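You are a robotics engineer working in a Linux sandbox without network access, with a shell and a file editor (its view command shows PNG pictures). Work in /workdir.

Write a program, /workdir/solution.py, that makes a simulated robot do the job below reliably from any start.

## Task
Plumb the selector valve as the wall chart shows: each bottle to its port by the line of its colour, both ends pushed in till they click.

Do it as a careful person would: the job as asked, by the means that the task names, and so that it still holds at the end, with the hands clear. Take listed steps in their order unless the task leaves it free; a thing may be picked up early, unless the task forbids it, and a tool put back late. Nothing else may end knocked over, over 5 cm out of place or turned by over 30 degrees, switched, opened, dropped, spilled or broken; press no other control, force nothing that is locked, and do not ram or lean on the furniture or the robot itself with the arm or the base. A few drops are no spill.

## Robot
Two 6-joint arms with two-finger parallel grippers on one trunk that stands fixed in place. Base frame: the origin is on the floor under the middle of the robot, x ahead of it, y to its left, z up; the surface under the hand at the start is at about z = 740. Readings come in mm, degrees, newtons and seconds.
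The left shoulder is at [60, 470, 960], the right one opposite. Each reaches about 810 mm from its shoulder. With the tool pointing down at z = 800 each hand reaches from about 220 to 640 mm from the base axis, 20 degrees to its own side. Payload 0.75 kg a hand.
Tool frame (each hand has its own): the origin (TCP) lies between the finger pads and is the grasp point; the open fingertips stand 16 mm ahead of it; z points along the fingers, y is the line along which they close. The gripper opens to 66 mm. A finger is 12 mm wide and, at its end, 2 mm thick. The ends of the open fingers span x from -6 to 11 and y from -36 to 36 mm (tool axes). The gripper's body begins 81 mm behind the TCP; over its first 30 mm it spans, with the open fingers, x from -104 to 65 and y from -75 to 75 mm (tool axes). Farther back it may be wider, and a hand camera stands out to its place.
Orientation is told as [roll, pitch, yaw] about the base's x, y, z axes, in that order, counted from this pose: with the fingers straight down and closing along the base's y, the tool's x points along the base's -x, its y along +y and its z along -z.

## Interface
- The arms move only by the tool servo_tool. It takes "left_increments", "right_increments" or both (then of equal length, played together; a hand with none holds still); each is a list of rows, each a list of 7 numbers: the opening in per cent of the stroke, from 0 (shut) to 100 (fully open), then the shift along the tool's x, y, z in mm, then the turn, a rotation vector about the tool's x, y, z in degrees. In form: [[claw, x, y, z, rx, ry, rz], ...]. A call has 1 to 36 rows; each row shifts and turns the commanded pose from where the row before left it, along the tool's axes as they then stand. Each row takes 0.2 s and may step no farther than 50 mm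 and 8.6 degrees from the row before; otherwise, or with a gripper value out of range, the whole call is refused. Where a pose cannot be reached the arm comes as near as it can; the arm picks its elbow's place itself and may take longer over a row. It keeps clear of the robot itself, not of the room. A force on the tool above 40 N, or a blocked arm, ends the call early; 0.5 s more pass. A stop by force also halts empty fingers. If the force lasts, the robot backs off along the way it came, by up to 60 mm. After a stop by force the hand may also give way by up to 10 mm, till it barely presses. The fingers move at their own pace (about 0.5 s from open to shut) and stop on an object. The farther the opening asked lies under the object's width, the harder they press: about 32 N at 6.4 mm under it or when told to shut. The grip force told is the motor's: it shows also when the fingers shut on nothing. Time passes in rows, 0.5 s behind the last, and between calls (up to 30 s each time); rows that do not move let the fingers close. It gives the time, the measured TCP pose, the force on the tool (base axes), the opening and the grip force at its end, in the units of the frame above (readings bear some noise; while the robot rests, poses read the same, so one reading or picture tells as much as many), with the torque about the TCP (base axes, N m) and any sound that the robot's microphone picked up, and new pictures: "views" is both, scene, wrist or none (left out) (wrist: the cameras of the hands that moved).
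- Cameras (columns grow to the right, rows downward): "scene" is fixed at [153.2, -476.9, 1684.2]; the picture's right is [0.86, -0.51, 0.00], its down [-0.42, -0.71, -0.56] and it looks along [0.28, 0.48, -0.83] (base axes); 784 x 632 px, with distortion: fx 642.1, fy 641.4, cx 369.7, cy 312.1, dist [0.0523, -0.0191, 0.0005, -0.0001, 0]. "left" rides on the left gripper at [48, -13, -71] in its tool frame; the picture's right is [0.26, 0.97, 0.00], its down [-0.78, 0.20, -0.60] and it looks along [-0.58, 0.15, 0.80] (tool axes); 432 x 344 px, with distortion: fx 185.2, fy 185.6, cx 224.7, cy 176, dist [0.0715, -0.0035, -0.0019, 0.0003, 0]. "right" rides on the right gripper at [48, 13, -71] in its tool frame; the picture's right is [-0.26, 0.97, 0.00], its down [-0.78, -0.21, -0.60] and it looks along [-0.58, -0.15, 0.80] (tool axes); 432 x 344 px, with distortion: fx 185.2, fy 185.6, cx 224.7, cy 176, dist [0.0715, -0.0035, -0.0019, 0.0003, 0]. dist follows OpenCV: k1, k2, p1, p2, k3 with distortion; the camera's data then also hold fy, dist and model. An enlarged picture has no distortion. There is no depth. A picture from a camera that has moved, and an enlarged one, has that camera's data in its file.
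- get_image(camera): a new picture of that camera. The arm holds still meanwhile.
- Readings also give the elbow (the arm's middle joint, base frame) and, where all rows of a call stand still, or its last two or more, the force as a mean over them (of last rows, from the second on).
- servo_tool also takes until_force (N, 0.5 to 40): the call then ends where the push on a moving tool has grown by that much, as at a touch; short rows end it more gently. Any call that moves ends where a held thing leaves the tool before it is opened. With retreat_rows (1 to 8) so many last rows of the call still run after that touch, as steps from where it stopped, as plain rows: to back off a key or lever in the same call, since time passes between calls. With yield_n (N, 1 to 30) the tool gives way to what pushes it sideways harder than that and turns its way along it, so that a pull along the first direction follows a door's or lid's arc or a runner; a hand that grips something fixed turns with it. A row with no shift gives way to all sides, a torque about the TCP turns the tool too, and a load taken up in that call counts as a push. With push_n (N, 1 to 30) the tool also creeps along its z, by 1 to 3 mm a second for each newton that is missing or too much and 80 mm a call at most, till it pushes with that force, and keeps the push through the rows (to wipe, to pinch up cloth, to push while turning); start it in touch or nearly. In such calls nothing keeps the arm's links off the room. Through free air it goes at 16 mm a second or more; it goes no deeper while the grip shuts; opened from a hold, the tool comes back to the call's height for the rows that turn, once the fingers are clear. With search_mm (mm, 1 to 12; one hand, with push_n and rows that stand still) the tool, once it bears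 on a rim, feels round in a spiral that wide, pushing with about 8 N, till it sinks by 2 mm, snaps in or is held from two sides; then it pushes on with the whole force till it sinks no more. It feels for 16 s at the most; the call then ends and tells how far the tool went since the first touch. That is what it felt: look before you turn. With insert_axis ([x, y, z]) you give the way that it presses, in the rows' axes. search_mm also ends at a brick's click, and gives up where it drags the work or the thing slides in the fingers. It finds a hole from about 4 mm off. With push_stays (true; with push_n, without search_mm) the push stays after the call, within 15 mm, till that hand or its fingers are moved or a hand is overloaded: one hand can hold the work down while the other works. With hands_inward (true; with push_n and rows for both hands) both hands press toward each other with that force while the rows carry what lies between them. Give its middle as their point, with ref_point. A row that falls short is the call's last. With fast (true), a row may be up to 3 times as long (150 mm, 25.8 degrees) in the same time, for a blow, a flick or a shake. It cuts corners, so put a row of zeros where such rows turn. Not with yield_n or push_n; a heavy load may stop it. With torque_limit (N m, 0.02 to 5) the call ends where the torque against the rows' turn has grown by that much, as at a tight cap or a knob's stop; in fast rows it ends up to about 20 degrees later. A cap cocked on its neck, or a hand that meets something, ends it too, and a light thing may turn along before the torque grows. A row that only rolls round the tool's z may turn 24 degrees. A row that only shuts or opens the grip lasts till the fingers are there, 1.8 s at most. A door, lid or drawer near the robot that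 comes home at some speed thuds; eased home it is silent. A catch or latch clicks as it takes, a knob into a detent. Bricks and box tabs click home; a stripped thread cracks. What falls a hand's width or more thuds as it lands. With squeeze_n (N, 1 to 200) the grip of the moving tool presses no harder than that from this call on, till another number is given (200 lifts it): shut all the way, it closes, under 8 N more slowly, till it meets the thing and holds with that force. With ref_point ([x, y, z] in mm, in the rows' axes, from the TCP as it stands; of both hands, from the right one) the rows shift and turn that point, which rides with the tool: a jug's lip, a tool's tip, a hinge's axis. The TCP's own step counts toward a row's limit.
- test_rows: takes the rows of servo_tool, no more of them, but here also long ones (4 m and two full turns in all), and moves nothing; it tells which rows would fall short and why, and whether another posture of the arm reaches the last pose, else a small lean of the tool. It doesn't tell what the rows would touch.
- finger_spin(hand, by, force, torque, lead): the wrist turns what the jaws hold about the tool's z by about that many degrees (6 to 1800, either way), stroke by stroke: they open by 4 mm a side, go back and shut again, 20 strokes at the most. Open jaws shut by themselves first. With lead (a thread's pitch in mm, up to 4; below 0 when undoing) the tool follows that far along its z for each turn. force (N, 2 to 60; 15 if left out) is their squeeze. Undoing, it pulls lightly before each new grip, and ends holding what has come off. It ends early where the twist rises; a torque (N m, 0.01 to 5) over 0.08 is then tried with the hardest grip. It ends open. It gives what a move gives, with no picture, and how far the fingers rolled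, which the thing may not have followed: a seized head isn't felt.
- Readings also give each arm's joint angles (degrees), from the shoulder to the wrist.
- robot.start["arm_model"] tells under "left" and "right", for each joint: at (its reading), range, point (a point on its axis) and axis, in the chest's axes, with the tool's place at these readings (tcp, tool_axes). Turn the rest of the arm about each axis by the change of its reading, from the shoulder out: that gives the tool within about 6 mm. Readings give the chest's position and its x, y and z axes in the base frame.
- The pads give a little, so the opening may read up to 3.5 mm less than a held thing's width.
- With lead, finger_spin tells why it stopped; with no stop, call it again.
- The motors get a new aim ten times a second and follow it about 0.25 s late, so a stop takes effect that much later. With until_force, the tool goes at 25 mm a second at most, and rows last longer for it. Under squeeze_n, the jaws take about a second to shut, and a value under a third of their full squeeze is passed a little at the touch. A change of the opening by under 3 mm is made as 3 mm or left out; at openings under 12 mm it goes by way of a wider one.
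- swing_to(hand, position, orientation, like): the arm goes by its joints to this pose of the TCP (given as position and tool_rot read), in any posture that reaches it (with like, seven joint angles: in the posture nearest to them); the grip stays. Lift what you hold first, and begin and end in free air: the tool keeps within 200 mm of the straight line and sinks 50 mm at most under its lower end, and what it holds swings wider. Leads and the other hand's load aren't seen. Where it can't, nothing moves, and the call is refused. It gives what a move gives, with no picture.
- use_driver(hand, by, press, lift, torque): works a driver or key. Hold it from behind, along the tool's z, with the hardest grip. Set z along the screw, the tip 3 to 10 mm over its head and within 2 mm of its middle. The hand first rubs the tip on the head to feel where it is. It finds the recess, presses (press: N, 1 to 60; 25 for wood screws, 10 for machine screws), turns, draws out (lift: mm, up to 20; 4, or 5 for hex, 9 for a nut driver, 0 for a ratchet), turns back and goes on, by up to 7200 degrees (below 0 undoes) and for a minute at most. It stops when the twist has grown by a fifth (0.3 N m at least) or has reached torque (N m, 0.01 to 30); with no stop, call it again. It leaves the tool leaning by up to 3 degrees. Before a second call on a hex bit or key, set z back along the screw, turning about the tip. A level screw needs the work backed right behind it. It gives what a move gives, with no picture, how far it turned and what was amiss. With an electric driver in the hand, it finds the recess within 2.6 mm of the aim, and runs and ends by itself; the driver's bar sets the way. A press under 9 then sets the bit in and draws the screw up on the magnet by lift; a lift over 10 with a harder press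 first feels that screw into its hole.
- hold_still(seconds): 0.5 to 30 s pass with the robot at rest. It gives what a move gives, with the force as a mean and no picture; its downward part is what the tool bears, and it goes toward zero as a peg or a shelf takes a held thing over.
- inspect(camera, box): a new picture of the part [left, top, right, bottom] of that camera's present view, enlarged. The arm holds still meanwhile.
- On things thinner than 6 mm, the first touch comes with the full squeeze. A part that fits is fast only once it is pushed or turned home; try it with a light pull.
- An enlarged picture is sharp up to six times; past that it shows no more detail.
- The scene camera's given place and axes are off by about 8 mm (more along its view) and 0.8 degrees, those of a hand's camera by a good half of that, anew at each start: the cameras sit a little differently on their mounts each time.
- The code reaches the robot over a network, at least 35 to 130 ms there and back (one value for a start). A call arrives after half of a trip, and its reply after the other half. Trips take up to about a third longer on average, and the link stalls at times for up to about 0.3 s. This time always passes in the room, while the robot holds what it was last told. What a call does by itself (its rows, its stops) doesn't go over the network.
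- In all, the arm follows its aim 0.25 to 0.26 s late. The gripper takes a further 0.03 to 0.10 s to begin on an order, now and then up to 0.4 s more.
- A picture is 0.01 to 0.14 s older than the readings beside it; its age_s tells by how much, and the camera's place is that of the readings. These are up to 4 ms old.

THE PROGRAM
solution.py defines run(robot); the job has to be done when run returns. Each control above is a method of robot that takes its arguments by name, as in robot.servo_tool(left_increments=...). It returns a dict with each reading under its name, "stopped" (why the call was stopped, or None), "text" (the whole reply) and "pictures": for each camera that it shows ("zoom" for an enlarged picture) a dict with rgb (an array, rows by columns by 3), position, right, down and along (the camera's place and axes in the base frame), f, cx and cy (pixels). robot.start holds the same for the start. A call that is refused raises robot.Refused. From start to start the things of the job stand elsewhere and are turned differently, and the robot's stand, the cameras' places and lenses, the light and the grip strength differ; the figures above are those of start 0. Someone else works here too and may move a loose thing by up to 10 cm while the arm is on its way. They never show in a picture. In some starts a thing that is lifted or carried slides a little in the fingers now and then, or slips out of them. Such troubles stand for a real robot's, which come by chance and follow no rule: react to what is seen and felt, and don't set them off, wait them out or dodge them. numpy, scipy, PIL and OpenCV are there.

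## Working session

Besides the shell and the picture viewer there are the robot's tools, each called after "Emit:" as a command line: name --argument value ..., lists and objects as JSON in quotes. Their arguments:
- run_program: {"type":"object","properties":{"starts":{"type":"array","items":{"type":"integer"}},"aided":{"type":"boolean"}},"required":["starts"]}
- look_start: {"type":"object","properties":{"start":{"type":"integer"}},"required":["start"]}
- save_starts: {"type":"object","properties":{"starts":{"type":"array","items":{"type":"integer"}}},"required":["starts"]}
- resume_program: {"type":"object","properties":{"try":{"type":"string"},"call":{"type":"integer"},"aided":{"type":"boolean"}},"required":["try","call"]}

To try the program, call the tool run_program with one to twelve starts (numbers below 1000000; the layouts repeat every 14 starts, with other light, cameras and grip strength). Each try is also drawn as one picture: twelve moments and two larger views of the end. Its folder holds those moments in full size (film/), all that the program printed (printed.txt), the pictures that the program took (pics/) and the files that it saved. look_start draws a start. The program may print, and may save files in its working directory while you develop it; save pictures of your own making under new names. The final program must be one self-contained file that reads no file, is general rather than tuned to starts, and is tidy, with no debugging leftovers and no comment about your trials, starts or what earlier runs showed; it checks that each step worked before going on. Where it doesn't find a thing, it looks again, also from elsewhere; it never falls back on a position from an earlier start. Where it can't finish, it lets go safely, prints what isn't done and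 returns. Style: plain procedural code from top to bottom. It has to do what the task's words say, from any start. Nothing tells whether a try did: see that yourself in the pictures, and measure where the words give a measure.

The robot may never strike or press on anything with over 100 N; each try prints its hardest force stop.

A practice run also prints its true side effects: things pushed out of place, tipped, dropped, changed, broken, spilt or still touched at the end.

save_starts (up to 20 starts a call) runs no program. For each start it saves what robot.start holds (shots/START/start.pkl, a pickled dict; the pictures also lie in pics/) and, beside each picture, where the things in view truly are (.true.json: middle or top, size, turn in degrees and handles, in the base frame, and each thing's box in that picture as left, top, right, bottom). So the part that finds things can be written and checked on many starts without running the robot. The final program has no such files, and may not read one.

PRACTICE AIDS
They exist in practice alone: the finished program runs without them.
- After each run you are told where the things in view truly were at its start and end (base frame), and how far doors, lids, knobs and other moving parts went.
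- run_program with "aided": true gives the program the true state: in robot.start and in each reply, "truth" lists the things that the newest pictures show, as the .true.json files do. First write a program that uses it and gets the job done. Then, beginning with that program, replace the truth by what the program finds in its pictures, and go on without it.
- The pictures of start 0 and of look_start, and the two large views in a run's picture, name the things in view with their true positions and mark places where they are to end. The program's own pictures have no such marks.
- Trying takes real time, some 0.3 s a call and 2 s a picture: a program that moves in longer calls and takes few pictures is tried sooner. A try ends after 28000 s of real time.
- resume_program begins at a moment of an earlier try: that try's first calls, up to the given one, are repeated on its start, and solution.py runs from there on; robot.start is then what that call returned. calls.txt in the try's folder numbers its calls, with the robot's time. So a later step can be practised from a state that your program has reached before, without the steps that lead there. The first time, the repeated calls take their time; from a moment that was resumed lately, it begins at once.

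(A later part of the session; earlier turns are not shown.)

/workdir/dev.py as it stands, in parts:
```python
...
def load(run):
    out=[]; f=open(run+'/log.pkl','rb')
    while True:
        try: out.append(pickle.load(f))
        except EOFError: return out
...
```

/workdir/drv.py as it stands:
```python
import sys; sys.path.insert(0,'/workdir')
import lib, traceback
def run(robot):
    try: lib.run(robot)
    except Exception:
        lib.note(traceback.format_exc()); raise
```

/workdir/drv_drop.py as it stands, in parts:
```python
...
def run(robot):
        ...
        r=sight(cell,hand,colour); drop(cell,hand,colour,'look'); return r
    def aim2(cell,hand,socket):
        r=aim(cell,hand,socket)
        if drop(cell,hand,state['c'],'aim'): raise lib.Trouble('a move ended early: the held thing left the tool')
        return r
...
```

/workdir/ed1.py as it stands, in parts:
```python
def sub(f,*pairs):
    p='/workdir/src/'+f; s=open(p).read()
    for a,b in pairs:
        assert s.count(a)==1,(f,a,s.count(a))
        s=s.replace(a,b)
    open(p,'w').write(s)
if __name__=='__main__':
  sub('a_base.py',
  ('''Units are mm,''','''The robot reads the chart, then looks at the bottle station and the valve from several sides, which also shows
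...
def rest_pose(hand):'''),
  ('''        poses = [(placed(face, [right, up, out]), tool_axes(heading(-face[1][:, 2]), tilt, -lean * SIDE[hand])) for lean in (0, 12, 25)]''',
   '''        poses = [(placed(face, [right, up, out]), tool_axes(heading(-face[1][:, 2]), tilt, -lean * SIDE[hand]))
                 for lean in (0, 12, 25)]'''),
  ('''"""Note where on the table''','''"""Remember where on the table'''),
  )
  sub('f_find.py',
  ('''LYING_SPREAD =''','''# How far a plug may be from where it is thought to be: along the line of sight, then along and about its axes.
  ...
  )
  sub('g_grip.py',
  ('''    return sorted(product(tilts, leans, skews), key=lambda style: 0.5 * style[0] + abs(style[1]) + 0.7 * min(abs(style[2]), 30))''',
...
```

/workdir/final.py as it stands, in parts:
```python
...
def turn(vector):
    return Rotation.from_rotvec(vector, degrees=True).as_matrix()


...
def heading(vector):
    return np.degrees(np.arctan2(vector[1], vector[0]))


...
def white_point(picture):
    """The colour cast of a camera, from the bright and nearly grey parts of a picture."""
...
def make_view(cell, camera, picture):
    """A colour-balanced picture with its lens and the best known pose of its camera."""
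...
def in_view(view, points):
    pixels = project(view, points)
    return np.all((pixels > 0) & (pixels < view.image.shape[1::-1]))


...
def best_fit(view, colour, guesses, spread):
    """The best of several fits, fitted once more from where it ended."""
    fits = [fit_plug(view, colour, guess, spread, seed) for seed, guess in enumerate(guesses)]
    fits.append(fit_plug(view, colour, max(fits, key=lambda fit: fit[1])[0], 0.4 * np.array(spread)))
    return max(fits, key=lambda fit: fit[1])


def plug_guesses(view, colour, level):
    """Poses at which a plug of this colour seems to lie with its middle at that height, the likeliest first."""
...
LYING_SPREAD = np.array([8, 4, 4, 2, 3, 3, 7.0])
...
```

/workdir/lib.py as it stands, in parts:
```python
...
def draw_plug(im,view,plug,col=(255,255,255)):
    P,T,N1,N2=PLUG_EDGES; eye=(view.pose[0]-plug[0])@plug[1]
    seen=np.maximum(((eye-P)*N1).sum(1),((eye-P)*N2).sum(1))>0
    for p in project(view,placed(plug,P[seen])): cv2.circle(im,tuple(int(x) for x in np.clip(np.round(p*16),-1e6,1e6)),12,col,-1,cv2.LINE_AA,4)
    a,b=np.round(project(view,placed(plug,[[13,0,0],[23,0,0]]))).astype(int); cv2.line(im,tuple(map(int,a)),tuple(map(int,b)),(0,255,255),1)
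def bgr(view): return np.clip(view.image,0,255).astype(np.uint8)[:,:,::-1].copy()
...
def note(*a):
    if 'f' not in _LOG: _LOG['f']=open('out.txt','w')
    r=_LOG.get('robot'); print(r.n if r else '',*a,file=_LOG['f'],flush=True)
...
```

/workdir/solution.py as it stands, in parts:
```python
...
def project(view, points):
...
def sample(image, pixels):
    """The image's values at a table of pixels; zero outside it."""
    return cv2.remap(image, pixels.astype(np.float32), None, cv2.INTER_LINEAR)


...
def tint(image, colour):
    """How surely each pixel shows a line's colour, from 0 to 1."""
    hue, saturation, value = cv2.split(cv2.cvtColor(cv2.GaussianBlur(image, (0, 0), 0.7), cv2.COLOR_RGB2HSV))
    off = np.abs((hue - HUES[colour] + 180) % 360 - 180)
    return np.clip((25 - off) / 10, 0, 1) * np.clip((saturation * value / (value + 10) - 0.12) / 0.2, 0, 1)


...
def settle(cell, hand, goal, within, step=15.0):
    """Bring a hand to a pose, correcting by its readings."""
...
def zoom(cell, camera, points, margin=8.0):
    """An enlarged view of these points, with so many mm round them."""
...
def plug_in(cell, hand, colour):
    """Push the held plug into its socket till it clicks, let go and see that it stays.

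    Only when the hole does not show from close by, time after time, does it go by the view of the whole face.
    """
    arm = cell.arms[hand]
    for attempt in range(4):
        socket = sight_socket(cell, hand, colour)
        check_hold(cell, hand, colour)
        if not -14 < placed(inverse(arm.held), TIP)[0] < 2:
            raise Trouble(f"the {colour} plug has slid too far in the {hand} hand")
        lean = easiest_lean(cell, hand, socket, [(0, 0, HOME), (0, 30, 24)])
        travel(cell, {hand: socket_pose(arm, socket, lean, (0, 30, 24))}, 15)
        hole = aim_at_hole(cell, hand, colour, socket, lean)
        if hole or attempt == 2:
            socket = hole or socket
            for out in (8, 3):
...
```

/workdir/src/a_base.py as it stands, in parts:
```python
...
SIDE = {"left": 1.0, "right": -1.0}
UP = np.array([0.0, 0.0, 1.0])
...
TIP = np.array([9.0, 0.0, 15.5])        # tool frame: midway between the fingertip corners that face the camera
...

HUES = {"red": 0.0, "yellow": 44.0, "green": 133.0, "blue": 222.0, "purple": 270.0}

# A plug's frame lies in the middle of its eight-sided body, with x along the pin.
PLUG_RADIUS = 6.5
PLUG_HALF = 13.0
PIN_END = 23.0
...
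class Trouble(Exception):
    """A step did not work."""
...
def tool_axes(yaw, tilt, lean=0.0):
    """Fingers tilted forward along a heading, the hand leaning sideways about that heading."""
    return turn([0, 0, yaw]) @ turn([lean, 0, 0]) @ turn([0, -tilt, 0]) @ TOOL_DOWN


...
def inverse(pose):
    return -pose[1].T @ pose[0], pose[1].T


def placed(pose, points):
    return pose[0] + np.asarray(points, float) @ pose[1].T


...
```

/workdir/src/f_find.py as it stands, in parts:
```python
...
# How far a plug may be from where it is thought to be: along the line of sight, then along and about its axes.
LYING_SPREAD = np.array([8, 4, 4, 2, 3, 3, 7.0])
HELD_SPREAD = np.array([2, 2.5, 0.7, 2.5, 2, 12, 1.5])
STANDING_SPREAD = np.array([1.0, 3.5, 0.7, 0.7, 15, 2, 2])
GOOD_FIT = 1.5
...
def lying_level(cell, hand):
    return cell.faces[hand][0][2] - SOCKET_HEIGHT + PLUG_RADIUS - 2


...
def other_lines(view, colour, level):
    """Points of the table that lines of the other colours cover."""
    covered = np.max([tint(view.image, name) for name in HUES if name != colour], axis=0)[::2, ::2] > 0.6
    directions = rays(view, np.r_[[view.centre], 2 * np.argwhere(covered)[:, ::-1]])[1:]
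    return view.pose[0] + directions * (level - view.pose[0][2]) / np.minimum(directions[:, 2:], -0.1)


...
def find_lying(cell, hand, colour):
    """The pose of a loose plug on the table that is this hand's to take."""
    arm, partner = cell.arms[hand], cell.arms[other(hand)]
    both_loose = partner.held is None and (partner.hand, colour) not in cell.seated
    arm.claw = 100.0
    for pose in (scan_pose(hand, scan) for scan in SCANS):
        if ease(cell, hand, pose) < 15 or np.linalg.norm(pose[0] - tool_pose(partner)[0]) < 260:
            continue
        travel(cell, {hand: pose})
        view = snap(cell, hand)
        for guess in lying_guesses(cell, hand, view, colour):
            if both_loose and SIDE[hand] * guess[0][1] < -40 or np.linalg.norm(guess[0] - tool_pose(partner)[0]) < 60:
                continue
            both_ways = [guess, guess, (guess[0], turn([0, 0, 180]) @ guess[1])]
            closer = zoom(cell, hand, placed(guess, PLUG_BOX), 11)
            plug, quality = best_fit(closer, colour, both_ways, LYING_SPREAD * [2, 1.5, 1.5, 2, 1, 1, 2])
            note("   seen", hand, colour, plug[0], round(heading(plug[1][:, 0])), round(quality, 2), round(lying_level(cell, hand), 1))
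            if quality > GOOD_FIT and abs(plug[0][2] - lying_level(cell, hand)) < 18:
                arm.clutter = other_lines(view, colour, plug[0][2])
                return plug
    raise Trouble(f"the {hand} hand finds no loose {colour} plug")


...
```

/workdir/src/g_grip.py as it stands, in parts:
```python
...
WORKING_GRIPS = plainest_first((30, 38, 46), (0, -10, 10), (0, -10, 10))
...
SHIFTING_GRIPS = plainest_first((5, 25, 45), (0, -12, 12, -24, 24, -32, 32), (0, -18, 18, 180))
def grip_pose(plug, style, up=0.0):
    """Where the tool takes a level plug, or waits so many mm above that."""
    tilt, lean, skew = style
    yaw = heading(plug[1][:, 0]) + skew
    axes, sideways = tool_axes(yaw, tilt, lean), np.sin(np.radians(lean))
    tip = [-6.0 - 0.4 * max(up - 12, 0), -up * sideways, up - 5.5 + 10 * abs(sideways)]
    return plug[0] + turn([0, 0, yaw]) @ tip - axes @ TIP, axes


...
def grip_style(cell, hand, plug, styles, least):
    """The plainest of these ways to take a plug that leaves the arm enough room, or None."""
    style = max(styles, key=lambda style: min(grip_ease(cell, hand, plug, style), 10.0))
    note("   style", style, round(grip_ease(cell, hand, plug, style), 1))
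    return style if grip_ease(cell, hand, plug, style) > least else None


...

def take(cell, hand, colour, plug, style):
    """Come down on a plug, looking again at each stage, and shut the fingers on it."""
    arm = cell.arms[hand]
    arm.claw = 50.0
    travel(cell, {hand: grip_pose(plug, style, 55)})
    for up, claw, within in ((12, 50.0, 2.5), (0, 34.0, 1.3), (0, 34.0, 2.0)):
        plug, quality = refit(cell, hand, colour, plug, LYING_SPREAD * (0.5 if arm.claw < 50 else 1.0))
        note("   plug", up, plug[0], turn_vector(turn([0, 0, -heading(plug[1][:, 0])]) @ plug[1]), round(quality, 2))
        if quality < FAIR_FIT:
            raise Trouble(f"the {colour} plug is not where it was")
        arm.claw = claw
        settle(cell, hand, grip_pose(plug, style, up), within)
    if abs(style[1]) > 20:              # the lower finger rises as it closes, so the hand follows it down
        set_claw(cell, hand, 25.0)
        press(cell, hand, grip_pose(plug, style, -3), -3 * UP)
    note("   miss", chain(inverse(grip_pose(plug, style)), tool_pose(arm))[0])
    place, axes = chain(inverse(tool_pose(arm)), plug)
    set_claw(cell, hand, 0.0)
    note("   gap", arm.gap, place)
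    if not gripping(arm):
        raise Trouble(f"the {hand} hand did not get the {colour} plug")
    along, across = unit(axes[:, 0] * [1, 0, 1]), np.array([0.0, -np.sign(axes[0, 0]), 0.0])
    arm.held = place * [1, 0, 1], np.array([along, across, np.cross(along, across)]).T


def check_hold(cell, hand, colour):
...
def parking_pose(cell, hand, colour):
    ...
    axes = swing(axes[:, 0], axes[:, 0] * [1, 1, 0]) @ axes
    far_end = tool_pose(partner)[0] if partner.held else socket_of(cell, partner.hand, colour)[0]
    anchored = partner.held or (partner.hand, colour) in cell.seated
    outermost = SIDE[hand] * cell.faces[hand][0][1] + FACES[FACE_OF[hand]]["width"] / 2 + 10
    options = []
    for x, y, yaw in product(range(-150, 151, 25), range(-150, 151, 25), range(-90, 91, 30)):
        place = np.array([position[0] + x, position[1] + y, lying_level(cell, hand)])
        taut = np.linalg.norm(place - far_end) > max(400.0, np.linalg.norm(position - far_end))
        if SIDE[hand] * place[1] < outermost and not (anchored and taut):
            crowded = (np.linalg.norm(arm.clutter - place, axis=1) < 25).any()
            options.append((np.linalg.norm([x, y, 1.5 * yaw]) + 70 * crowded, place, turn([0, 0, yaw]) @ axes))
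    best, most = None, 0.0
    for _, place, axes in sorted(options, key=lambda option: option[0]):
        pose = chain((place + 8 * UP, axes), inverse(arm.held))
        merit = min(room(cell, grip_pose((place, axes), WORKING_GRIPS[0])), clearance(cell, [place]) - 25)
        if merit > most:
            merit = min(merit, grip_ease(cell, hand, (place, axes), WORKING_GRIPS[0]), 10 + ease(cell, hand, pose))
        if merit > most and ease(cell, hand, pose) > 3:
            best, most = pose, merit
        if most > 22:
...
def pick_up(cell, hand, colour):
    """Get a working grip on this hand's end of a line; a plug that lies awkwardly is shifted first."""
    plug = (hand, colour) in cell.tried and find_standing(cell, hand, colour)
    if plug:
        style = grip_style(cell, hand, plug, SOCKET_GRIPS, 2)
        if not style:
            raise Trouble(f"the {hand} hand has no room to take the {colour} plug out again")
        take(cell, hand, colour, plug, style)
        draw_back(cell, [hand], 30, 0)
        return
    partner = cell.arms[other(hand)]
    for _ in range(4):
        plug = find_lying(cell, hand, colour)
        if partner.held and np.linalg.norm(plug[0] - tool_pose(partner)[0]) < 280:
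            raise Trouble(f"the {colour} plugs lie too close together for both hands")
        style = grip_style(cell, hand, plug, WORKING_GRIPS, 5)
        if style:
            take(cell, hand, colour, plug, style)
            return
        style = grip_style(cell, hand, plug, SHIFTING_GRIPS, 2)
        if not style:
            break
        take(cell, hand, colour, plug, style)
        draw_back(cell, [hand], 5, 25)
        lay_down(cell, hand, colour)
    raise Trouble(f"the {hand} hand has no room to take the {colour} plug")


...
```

View /workdir/view/m.png

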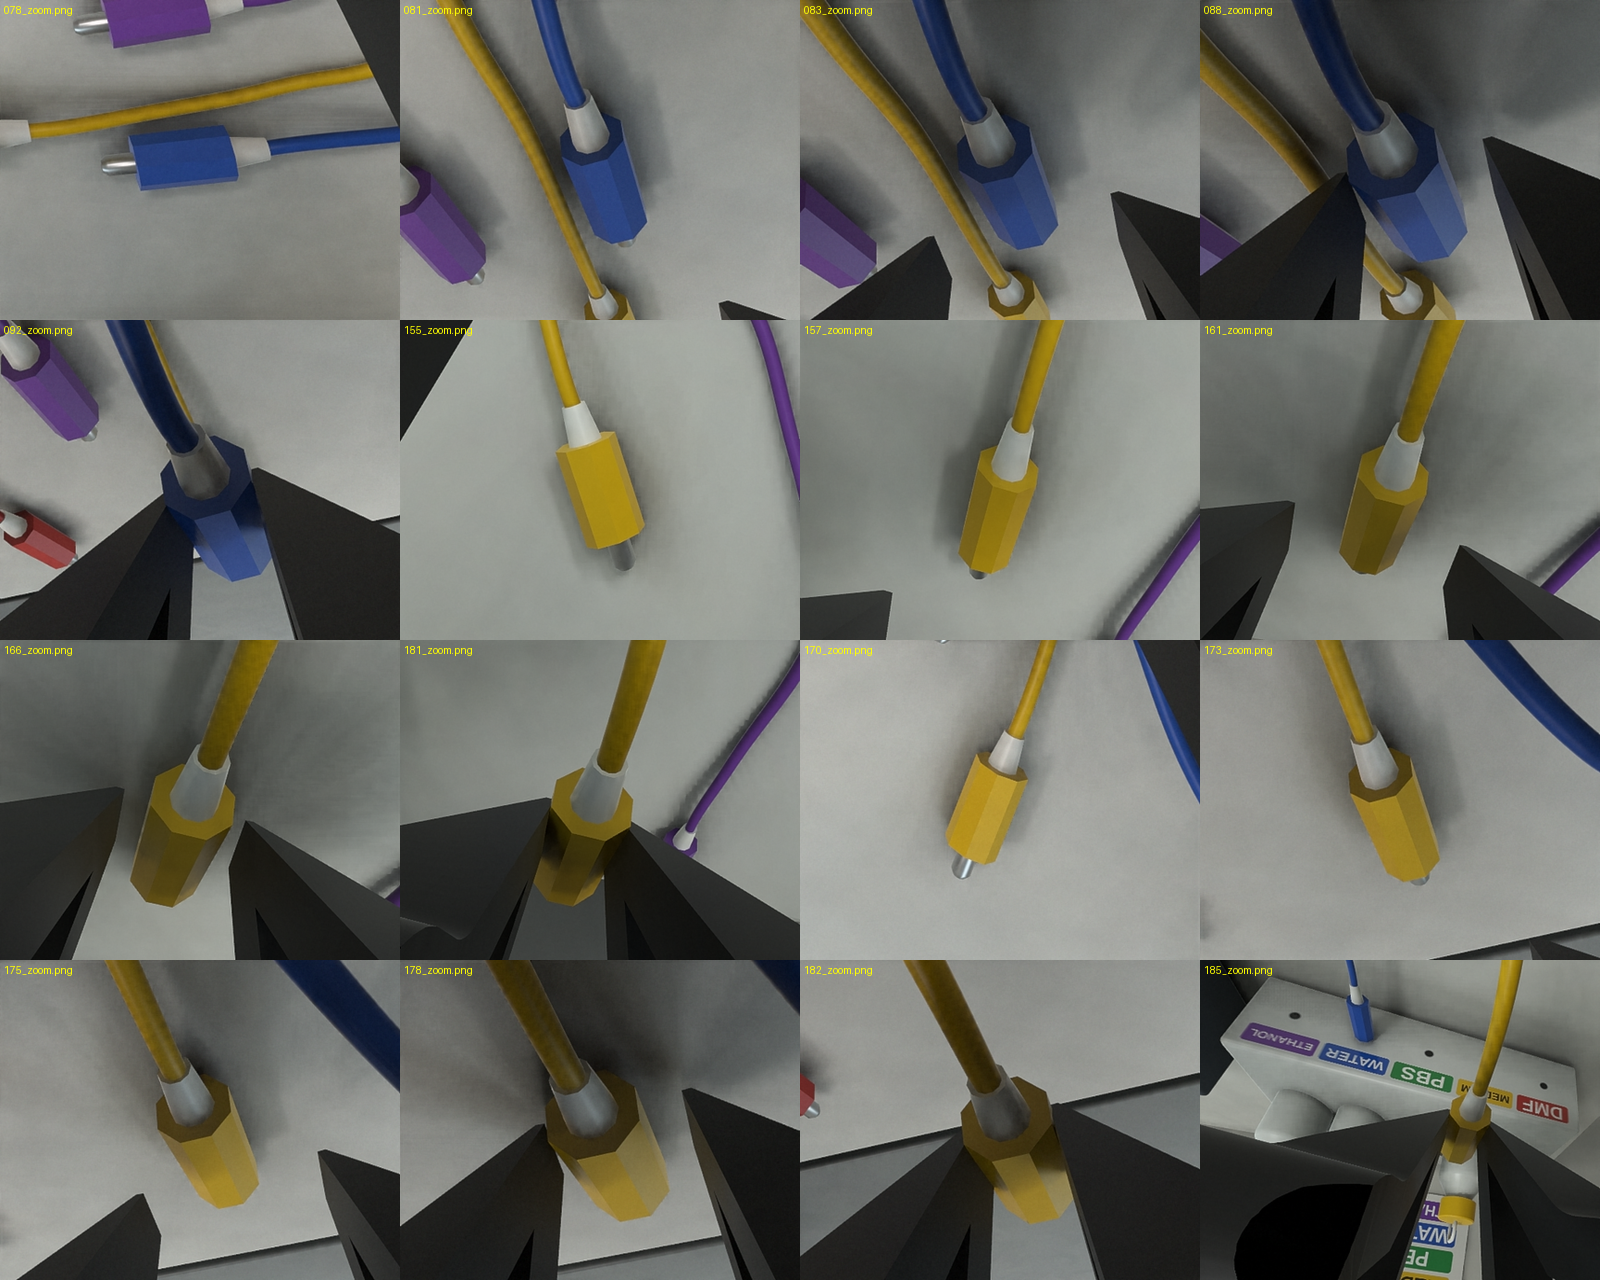

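```bash
cd /workdir && cat runs/051_start2007/pics/484_zoom.json; echo; cat > tmp2.py <<'E'
import lib, numpy as np, json, cv2, pickle, glob
from lib import *
D='/workdir/runs/051_start2007/pics/'
def pic(n):
    f=glob.glob(D+f'{n:03d}_*.png')[0]; p=json.load(open(f[:-4]+'.json')); p['rgb']=cv2.imread(f)[:,:,::-1].copy(); return p
def pic0(c):
    f=D+f'000_{c}.png'; p=json.load(open(f[:-4]+'.json')); p['rgb']=cv2.imread(f)[:,:,::-1].copy(); return p
cell=SimpleNamespace(white={'zoom':white_point(pic0('left'))})
ims=[]
for snapn,zn in ((483,484),(486,487),(489,490),(492,493),(506,507),(509,510),(512,513),(516,517)):
    v=make_view(cell,'zoom',pic(snapn)); z=make_view(cell,'zoom',pic(zn))
    for level in (744,):
        g=[g for g in plug_guesses(v,'green',level) if in_view(z,[g[0]])]
        if not g: print(zn,'none'); continue
        g=g[0]
        both=[g,g,(g[0],turn([0,0,180])@g[1])]
        a,qa=best_fit(z,'green',both,LYING_SPREAD*[2,1.5,1.5,2,1,1,2])
        b,qb=best_fit(z,'green',both,LYING_SPREAD*[2,1.5,1.5,2,5,6,2])
        tl=[(g[0],g[1]@turn([0,p,0])) for p in (25,25,-20)]
        c,qc=best_fit(z,'green',tl,LYING_SPREAD*[2,1.5,1.5,2,5,4,2])
        print(zn,g[0],[(p[0].round(),round(heading(p[1][:,0])),round(np.degrees(np.arcsin(p[1][2,0]))),round(float(q),2)) for p,q in ((a,qa),(b,qb),(c,qc))])
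        im=bgr(z); draw_plug(im,z,c); ims.append(cv2.resize(im,(400,320)))
while len(ims)%4: ims.append(ims[0]*0)
cv2.imwrite('view/m.png',np.vstack([np.hstack(ims[i:i+4]) for i in range(0,len(ims),4)]))
E
python tmp2.py
```

```text
{"position": [255.3, 244.4, 1030.0], "right": [-0.2496, 0.9592, 0.1331], "down": [0.9645, 0.2341, 0.1218], "along": [0.0856, 0.1587, -0.9836], "f": 1173.9, "cx": 862.5, "cy": -665.7, "age_s": 0.044}Traceback (most recent call last):
  File "/workdir/tmp2.py", line 17, in <module>
    a,qa=best_fit(z,'green',both,LYING_SPREAD*[2,1.5,1.5,2,1,1,2])
         ~~~~~~~~^^^^^^^^^^^^^^^^^^^^^^^^^^^^^^^^^^^^^^^^^^^^^^^^^
  File "/workdir/src/b_see.py", line 198, in best_fit
    fits = [fit_plug(view, colour, guess, spread, seed) for seed, guess in enumerate(guesses)]
            ~~~~~~~~^^^^^^^^^^^^^^^^^^^^^^^^^^^^^^^^^^^
  File "/workdir/src/b_see.py", line 177, in fit_plug
    seen = (facing > 0.05 * np.linalg.norm(eye)) & past_finger(view, placed(pose, edges))
                                                   ~~~~~~~~~~~^^^^^^^^^^^^^^^^^^^^^^^^^^^
  File "/workdir/src/b_see.py", line 122, in past_finger
    eye, points = (placed(inverse(view.tool), places) - TIP for places in (view.pose[0], points))
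    ^^^^^^^^^^^
  File "/workdir/src/b_see.py", line 122, in <genexpr>
    eye, points = (placed(inverse(view.tool), places) - TIP for places in (view.pose[0], points))
                                  ^^^^^^^^^
AttributeError: 'types.SimpleNamespace' object has no attribute 'tool'
```

View /workdir/view/m.png

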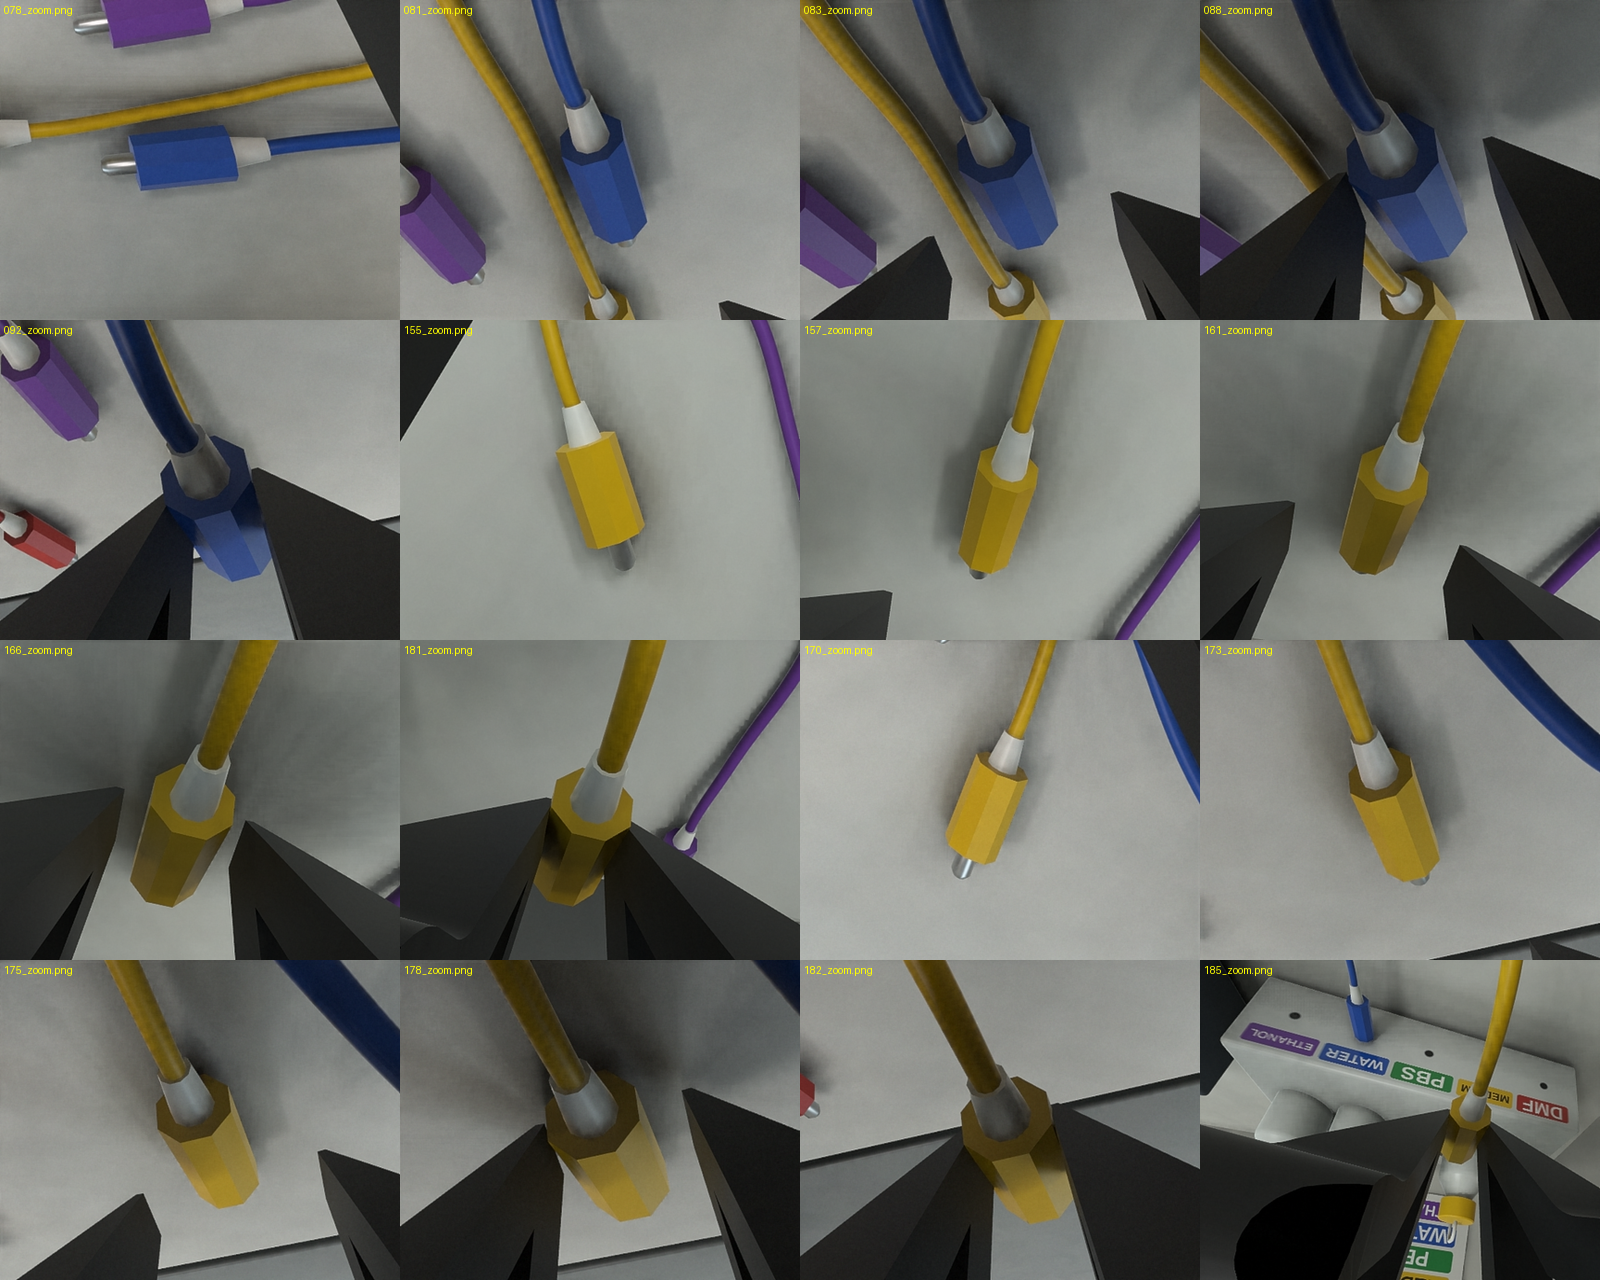

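```bash
cd /workdir && sed -i 's/^ims=\[\]/ims=[]\nlib.past_finger=lambda v,p: np.ones(len(p),bool)/' tmp2.py && python tmp2.py
```

```text
484 [548.8  189.08 744.  ] [(array([594., 185., 697.]), -57, -13, 1.41), (array([521., 199., 766.]), -46, -27, 1.61), (array([521., 199., 766.]), -46, -27, 1.61)]
487 [544.39 190.87 744.  ] [(array([583., 182., 683.]), -57, -6, 1.41), (array([529., 200., 763.]), -46, -26, 1.69), (array([529., 200., 763.]), -46, -26, 1.69)]
490 [540.25 200.57 744.  ] [(array([595., 202., 698.]), -88, 1, 1.45), (array([513., 200., 765.]), -46, -26, 1.65), (array([513., 200., 765.]), -46, -26, 1.65)]
493 [526.71 204.7  744.  ] [(array([519., 212., 748.]), -34, 0, 0.99), (array([522., 215., 740.]), -36, -2, 1.02), (array([524., 209., 746.]), 1, -67, 1.2)]
507 [546.98 191.49 744.  ] [(array([562., 190., 727.]), -81, 1, 1.12), (array([516., 205., 770.]), -51, -27, 1.48), (array([516., 205., 770.]), -51, -27, 1.48)]
510 [542.22 193.31 744.  ] [(array([541., 196., 746.]), -64, -2, 1.2), (array([524., 206., 768.]), -51, -27, 1.56), (array([523., 206., 768.]), -51, -27, 1.56)]
513 [539.35 204.72 744.  ] [(array([571., 208., 718.]), -83, -2, 1.33), (array([511., 206., 765.]), -51, -27, 1.53), (array([511., 206., 765.]), -51, -27, 1.53)]
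517 [528.68 205.06 744.  ] [(array([537., 217., 713.]), -64, -2, 1.3), (array([521., 200., 770.]), -72, 23, 1.29), (array([542., 223., 690.]), -51, -35, 1.52)]
```

View /workdir/view/m.png

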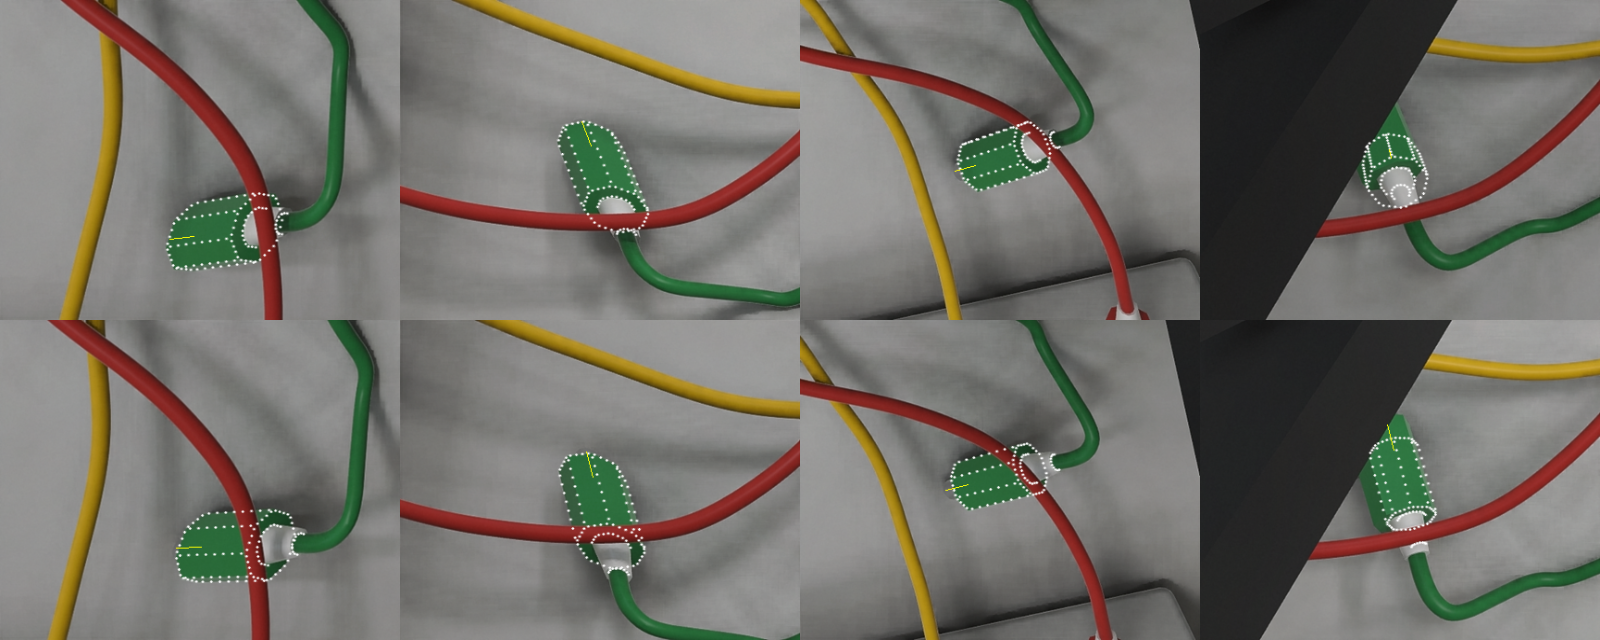

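```bash
cd /workdir && cat > tmp3.py <<'E'
from ed1 import sub
sub('f_find.py',
('''            plug, quality = best_fit(closer, colour, both_ways, LYING_SPREAD * [2, 1.5, 1.5, 2, 1, 1, 2])
            note("   seen", hand, colour, plug[0], round(heading(plug[1][:, 0])), round(quality, 2), round(lying_level(cell, hand), 1))
            if quality > GOOD_FIT and abs(plug[0][2] - lying_level(cell, hand)) < 18:
                arm.clutter = other_lines(view, colour, plug[0][2])
                return plug
    raise Trouble(f"the {hand} hand finds no loose {colour} plug")
''','''            for spread in (LEVEL_SPREAD, PROPPED_SPREAD):
                plug, quality = best_fit(closer, colour, both_ways, spread)
                note("   seen", hand, colour, plug[0], round(heading(plug[1][:, 0])), round(quality, 2), round(lying_level(cell, hand), 1), "pitch", round(np.degrees(np.arcsin(plug[1][2, 0]))))
                if quality > GOOD_FIT and -18 < plug[0][2] - lying_level(cell, hand) < 18 + PIN_END * abs(plug[1][2, 0]):
                    arm.clutter = other_lines(view, colour, lying_level(cell, hand))
                    return plug
    raise Trouble(f"the {hand} hand finds no loose {colour} plug")


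def hemmed_in(cell, hand, colour, plug):
    """Whether another line lies so close beside a plug that the fingers would catch it."""
    beside = placed(plug, list(product(range(-12, 11), (-13, -11, -9, 9, 11, 13), [-4])))
    view = zoom(cell, hand, beside)
    note("   hemmed", [round(float(sample(tint(view.image, name), project(view, [beside])).sum()), 1) for name in HUES if name != colour])
    return any(sample(tint(view.image, name), project(view, [beside])).sum() > 4 for name in HUES if name != colour)
'''),
('''LYING_SPREAD = np.array([8, 4, 4, 2, 3, 3, 7.0])
''','''LEVEL_SPREAD = np.array([16, 6, 6, 4, 3, 3, 14.0])
PROPPED_SPREAD = np.array([16, 6, 6, 4, 15, 18, 14.0])
LYING_SPREAD = np.array([8, 4, 4, 2, 3, 3, 7.0])
'''))
sub('g_grip.py',
('''    """Where the tool takes a level plug, or waits so many mm above that."""
    tilt, lean, skew = style
    yaw = heading(plug[1][:, 0]) + skew
    axes, sideways = tool_axes(yaw, tilt, lean), np.sin(np.radians(lean))
    tip = [-6.0 - 0.4 * max(up - 12, 0), -up * sideways, up - 5.5 + 10 * abs(sideways)]
    return plug[0] + turn([0, 0, yaw]) @ tip - axes @ TIP, axes
''','''    """Where the tool takes a plug, or waits so many mm above that.  A slight slope of the plug is not followed."""
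    tilt, lean, skew = style
    slope = np.degrees(np.arcsin(plug[1][2, 0]))
    frame = turn([0, 0, heading(plug[1][:, 0])]) @ turn([0, np.clip(slope, -7, 7) - slope, 0]) @ turn([0, 0, skew])
    axes, sideways = frame @ tool_axes(0.0, tilt, lean), np.sin(np.radians(lean))
    tip = [-6.0 - 0.4 * max(up - 12, 0), -up * sideways, up - 5.5 + 10 * abs(sideways)]
    return plug[0] + frame @ tip - axes @ TIP, axes
'''),
('''def take(cell, hand, colour, plug, style):
    """Come down on a plug, looking again at each stage, and shut the fingers on it."""
    arm = cell.arms[hand]
    arm.claw = 50.0
''','''def take(cell, hand, colour, plug, style, wary=False):
    """Come down on a plug, looking again at each stage, and shut the fingers on it; tells whether the grip is deep.

    A wary hand keeps its fingertips above a line that lies beside the plug.
    """
    arm = cell.arms[hand]
    arm.claw, higher = 50.0, 0.0
'''),
('''        arm.claw = claw
        settle(cell, hand, grip_pose(plug, style, up), within)
''','''        if wary and up and hemmed_in(cell, hand, colour, plug):
            higher = LINE_WIDTH
        arm.claw = claw
        settle(cell, hand, grip_pose(plug, style, up + higher), within)
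'''),
('grip_pose(plug, style, -3), -3 * UP)','grip_pose(plug, style, higher - 3), -3 * UP)'),
('''np.cross(along, across)]).T
''','''np.cross(along, across)]).T
    return not higher
'''),
('''        if SIDE[hand] * place[1] < outermost and not (anchored and taut):
            crowded = (np.linalg.norm(arm.clutter - place, axis=1) < 25).any()
            options.append((np.linalg.norm([x, y, 1.5 * yaw]) + 70 * crowded, place, turn([0, 0, yaw]) @ axes))
''','''        on_table = SIDE[hand] * place[1] < outermost and place[0] >= min(position[0], 280.0)
        if on_table and not (anchored and taut):
            crowding = 25 - np.linalg.norm(arm.clutter - place, axis=1).min(initial=25)
            options.append((np.linalg.norm([x, y, 1.5 * yaw]) + 8 * crowding, place, turn([0, 0, yaw]) @ axes))
'''),
('''a plug that lies awkwardly is shifted first."""''','''a plug that lies awkwardly or hemmed in is shifted first."""'''),
('''    for _ in range(4):
        plug = find_lying(cell, hand, colour)
''','''    for attempt in range(4):
        plug = find_lying(cell, hand, colour)
'''),
('''        style = grip_style(cell, hand, plug, WORKING_GRIPS, 5)
        if style:
            take(cell, hand, colour, plug, style)
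            return
        style = grip_style(cell, hand, plug, SHIFTING_GRIPS, 2)
        if not style:
            break
        take(cell, hand, colour, plug, style)
        draw_back''','''        working = grip_style(cell, hand, plug, WORKING_GRIPS, 5)
        style = working or grip_style(cell, hand, plug, SHIFTING_GRIPS, 2)
        if not style:
            break
        if take(cell, hand, colour, plug, style, wary=attempt < 3) and working:
            return
        draw_back'''))
sub('a_base.py',('''PLUG_RADIUS = 6.5
''','''PLUG_RADIUS = 6.5
'''),('''"purple": 270.0}
''','''"purple": 270.0}
LINE_WIDTH = 4.0
'''))
E
python tmp3.py && python - <<'E'
import lib, numpy as np
from lib import *
p=(np.zeros(3),turn([0,0,40])@turn([0,27,0]))
print(p[1][:,0])
for st in ((30,0,0),(5,12,180)):
    g=grip_pose(p,st); print(g[1][:,2], placed(inverse(p),placed(g,TIP)), np.degrees(np.arcsin(g[1][:,2]@p[1][:,0])))
p=(np.zeros(3),turn([0,0,40])@turn([0,3,0]))
print(np.abs(grip_pose(p,(30,10,10))[1]-tool_axes(50,30,10)).max())
E
sed -i 's/def aim2(cell,hand,socket):/def aim2(cell,hand,colour,socket,lean):/; s/r=aim(cell,hand,socket)/r=aim(cell,hand,colour,socket,lean)/' drv_drop.py; cp drv.py solution.py; python -c "print([n for n in range(3000,3100) if n%14==5])"
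```

```text
[ 0.68  0.57 -0.45]
[ 0.13  0.11 -0.98] [-5.28 -0.   -6.19] 36.999999999999986
[-0.18 -0.43 -0.89] [ 6.37  0.   -2.66] 1.8479083122437323
2.220446049250313e-16
[3001, 3015, 3029, 3043, 3057, 3071, 3085, 3099]
```

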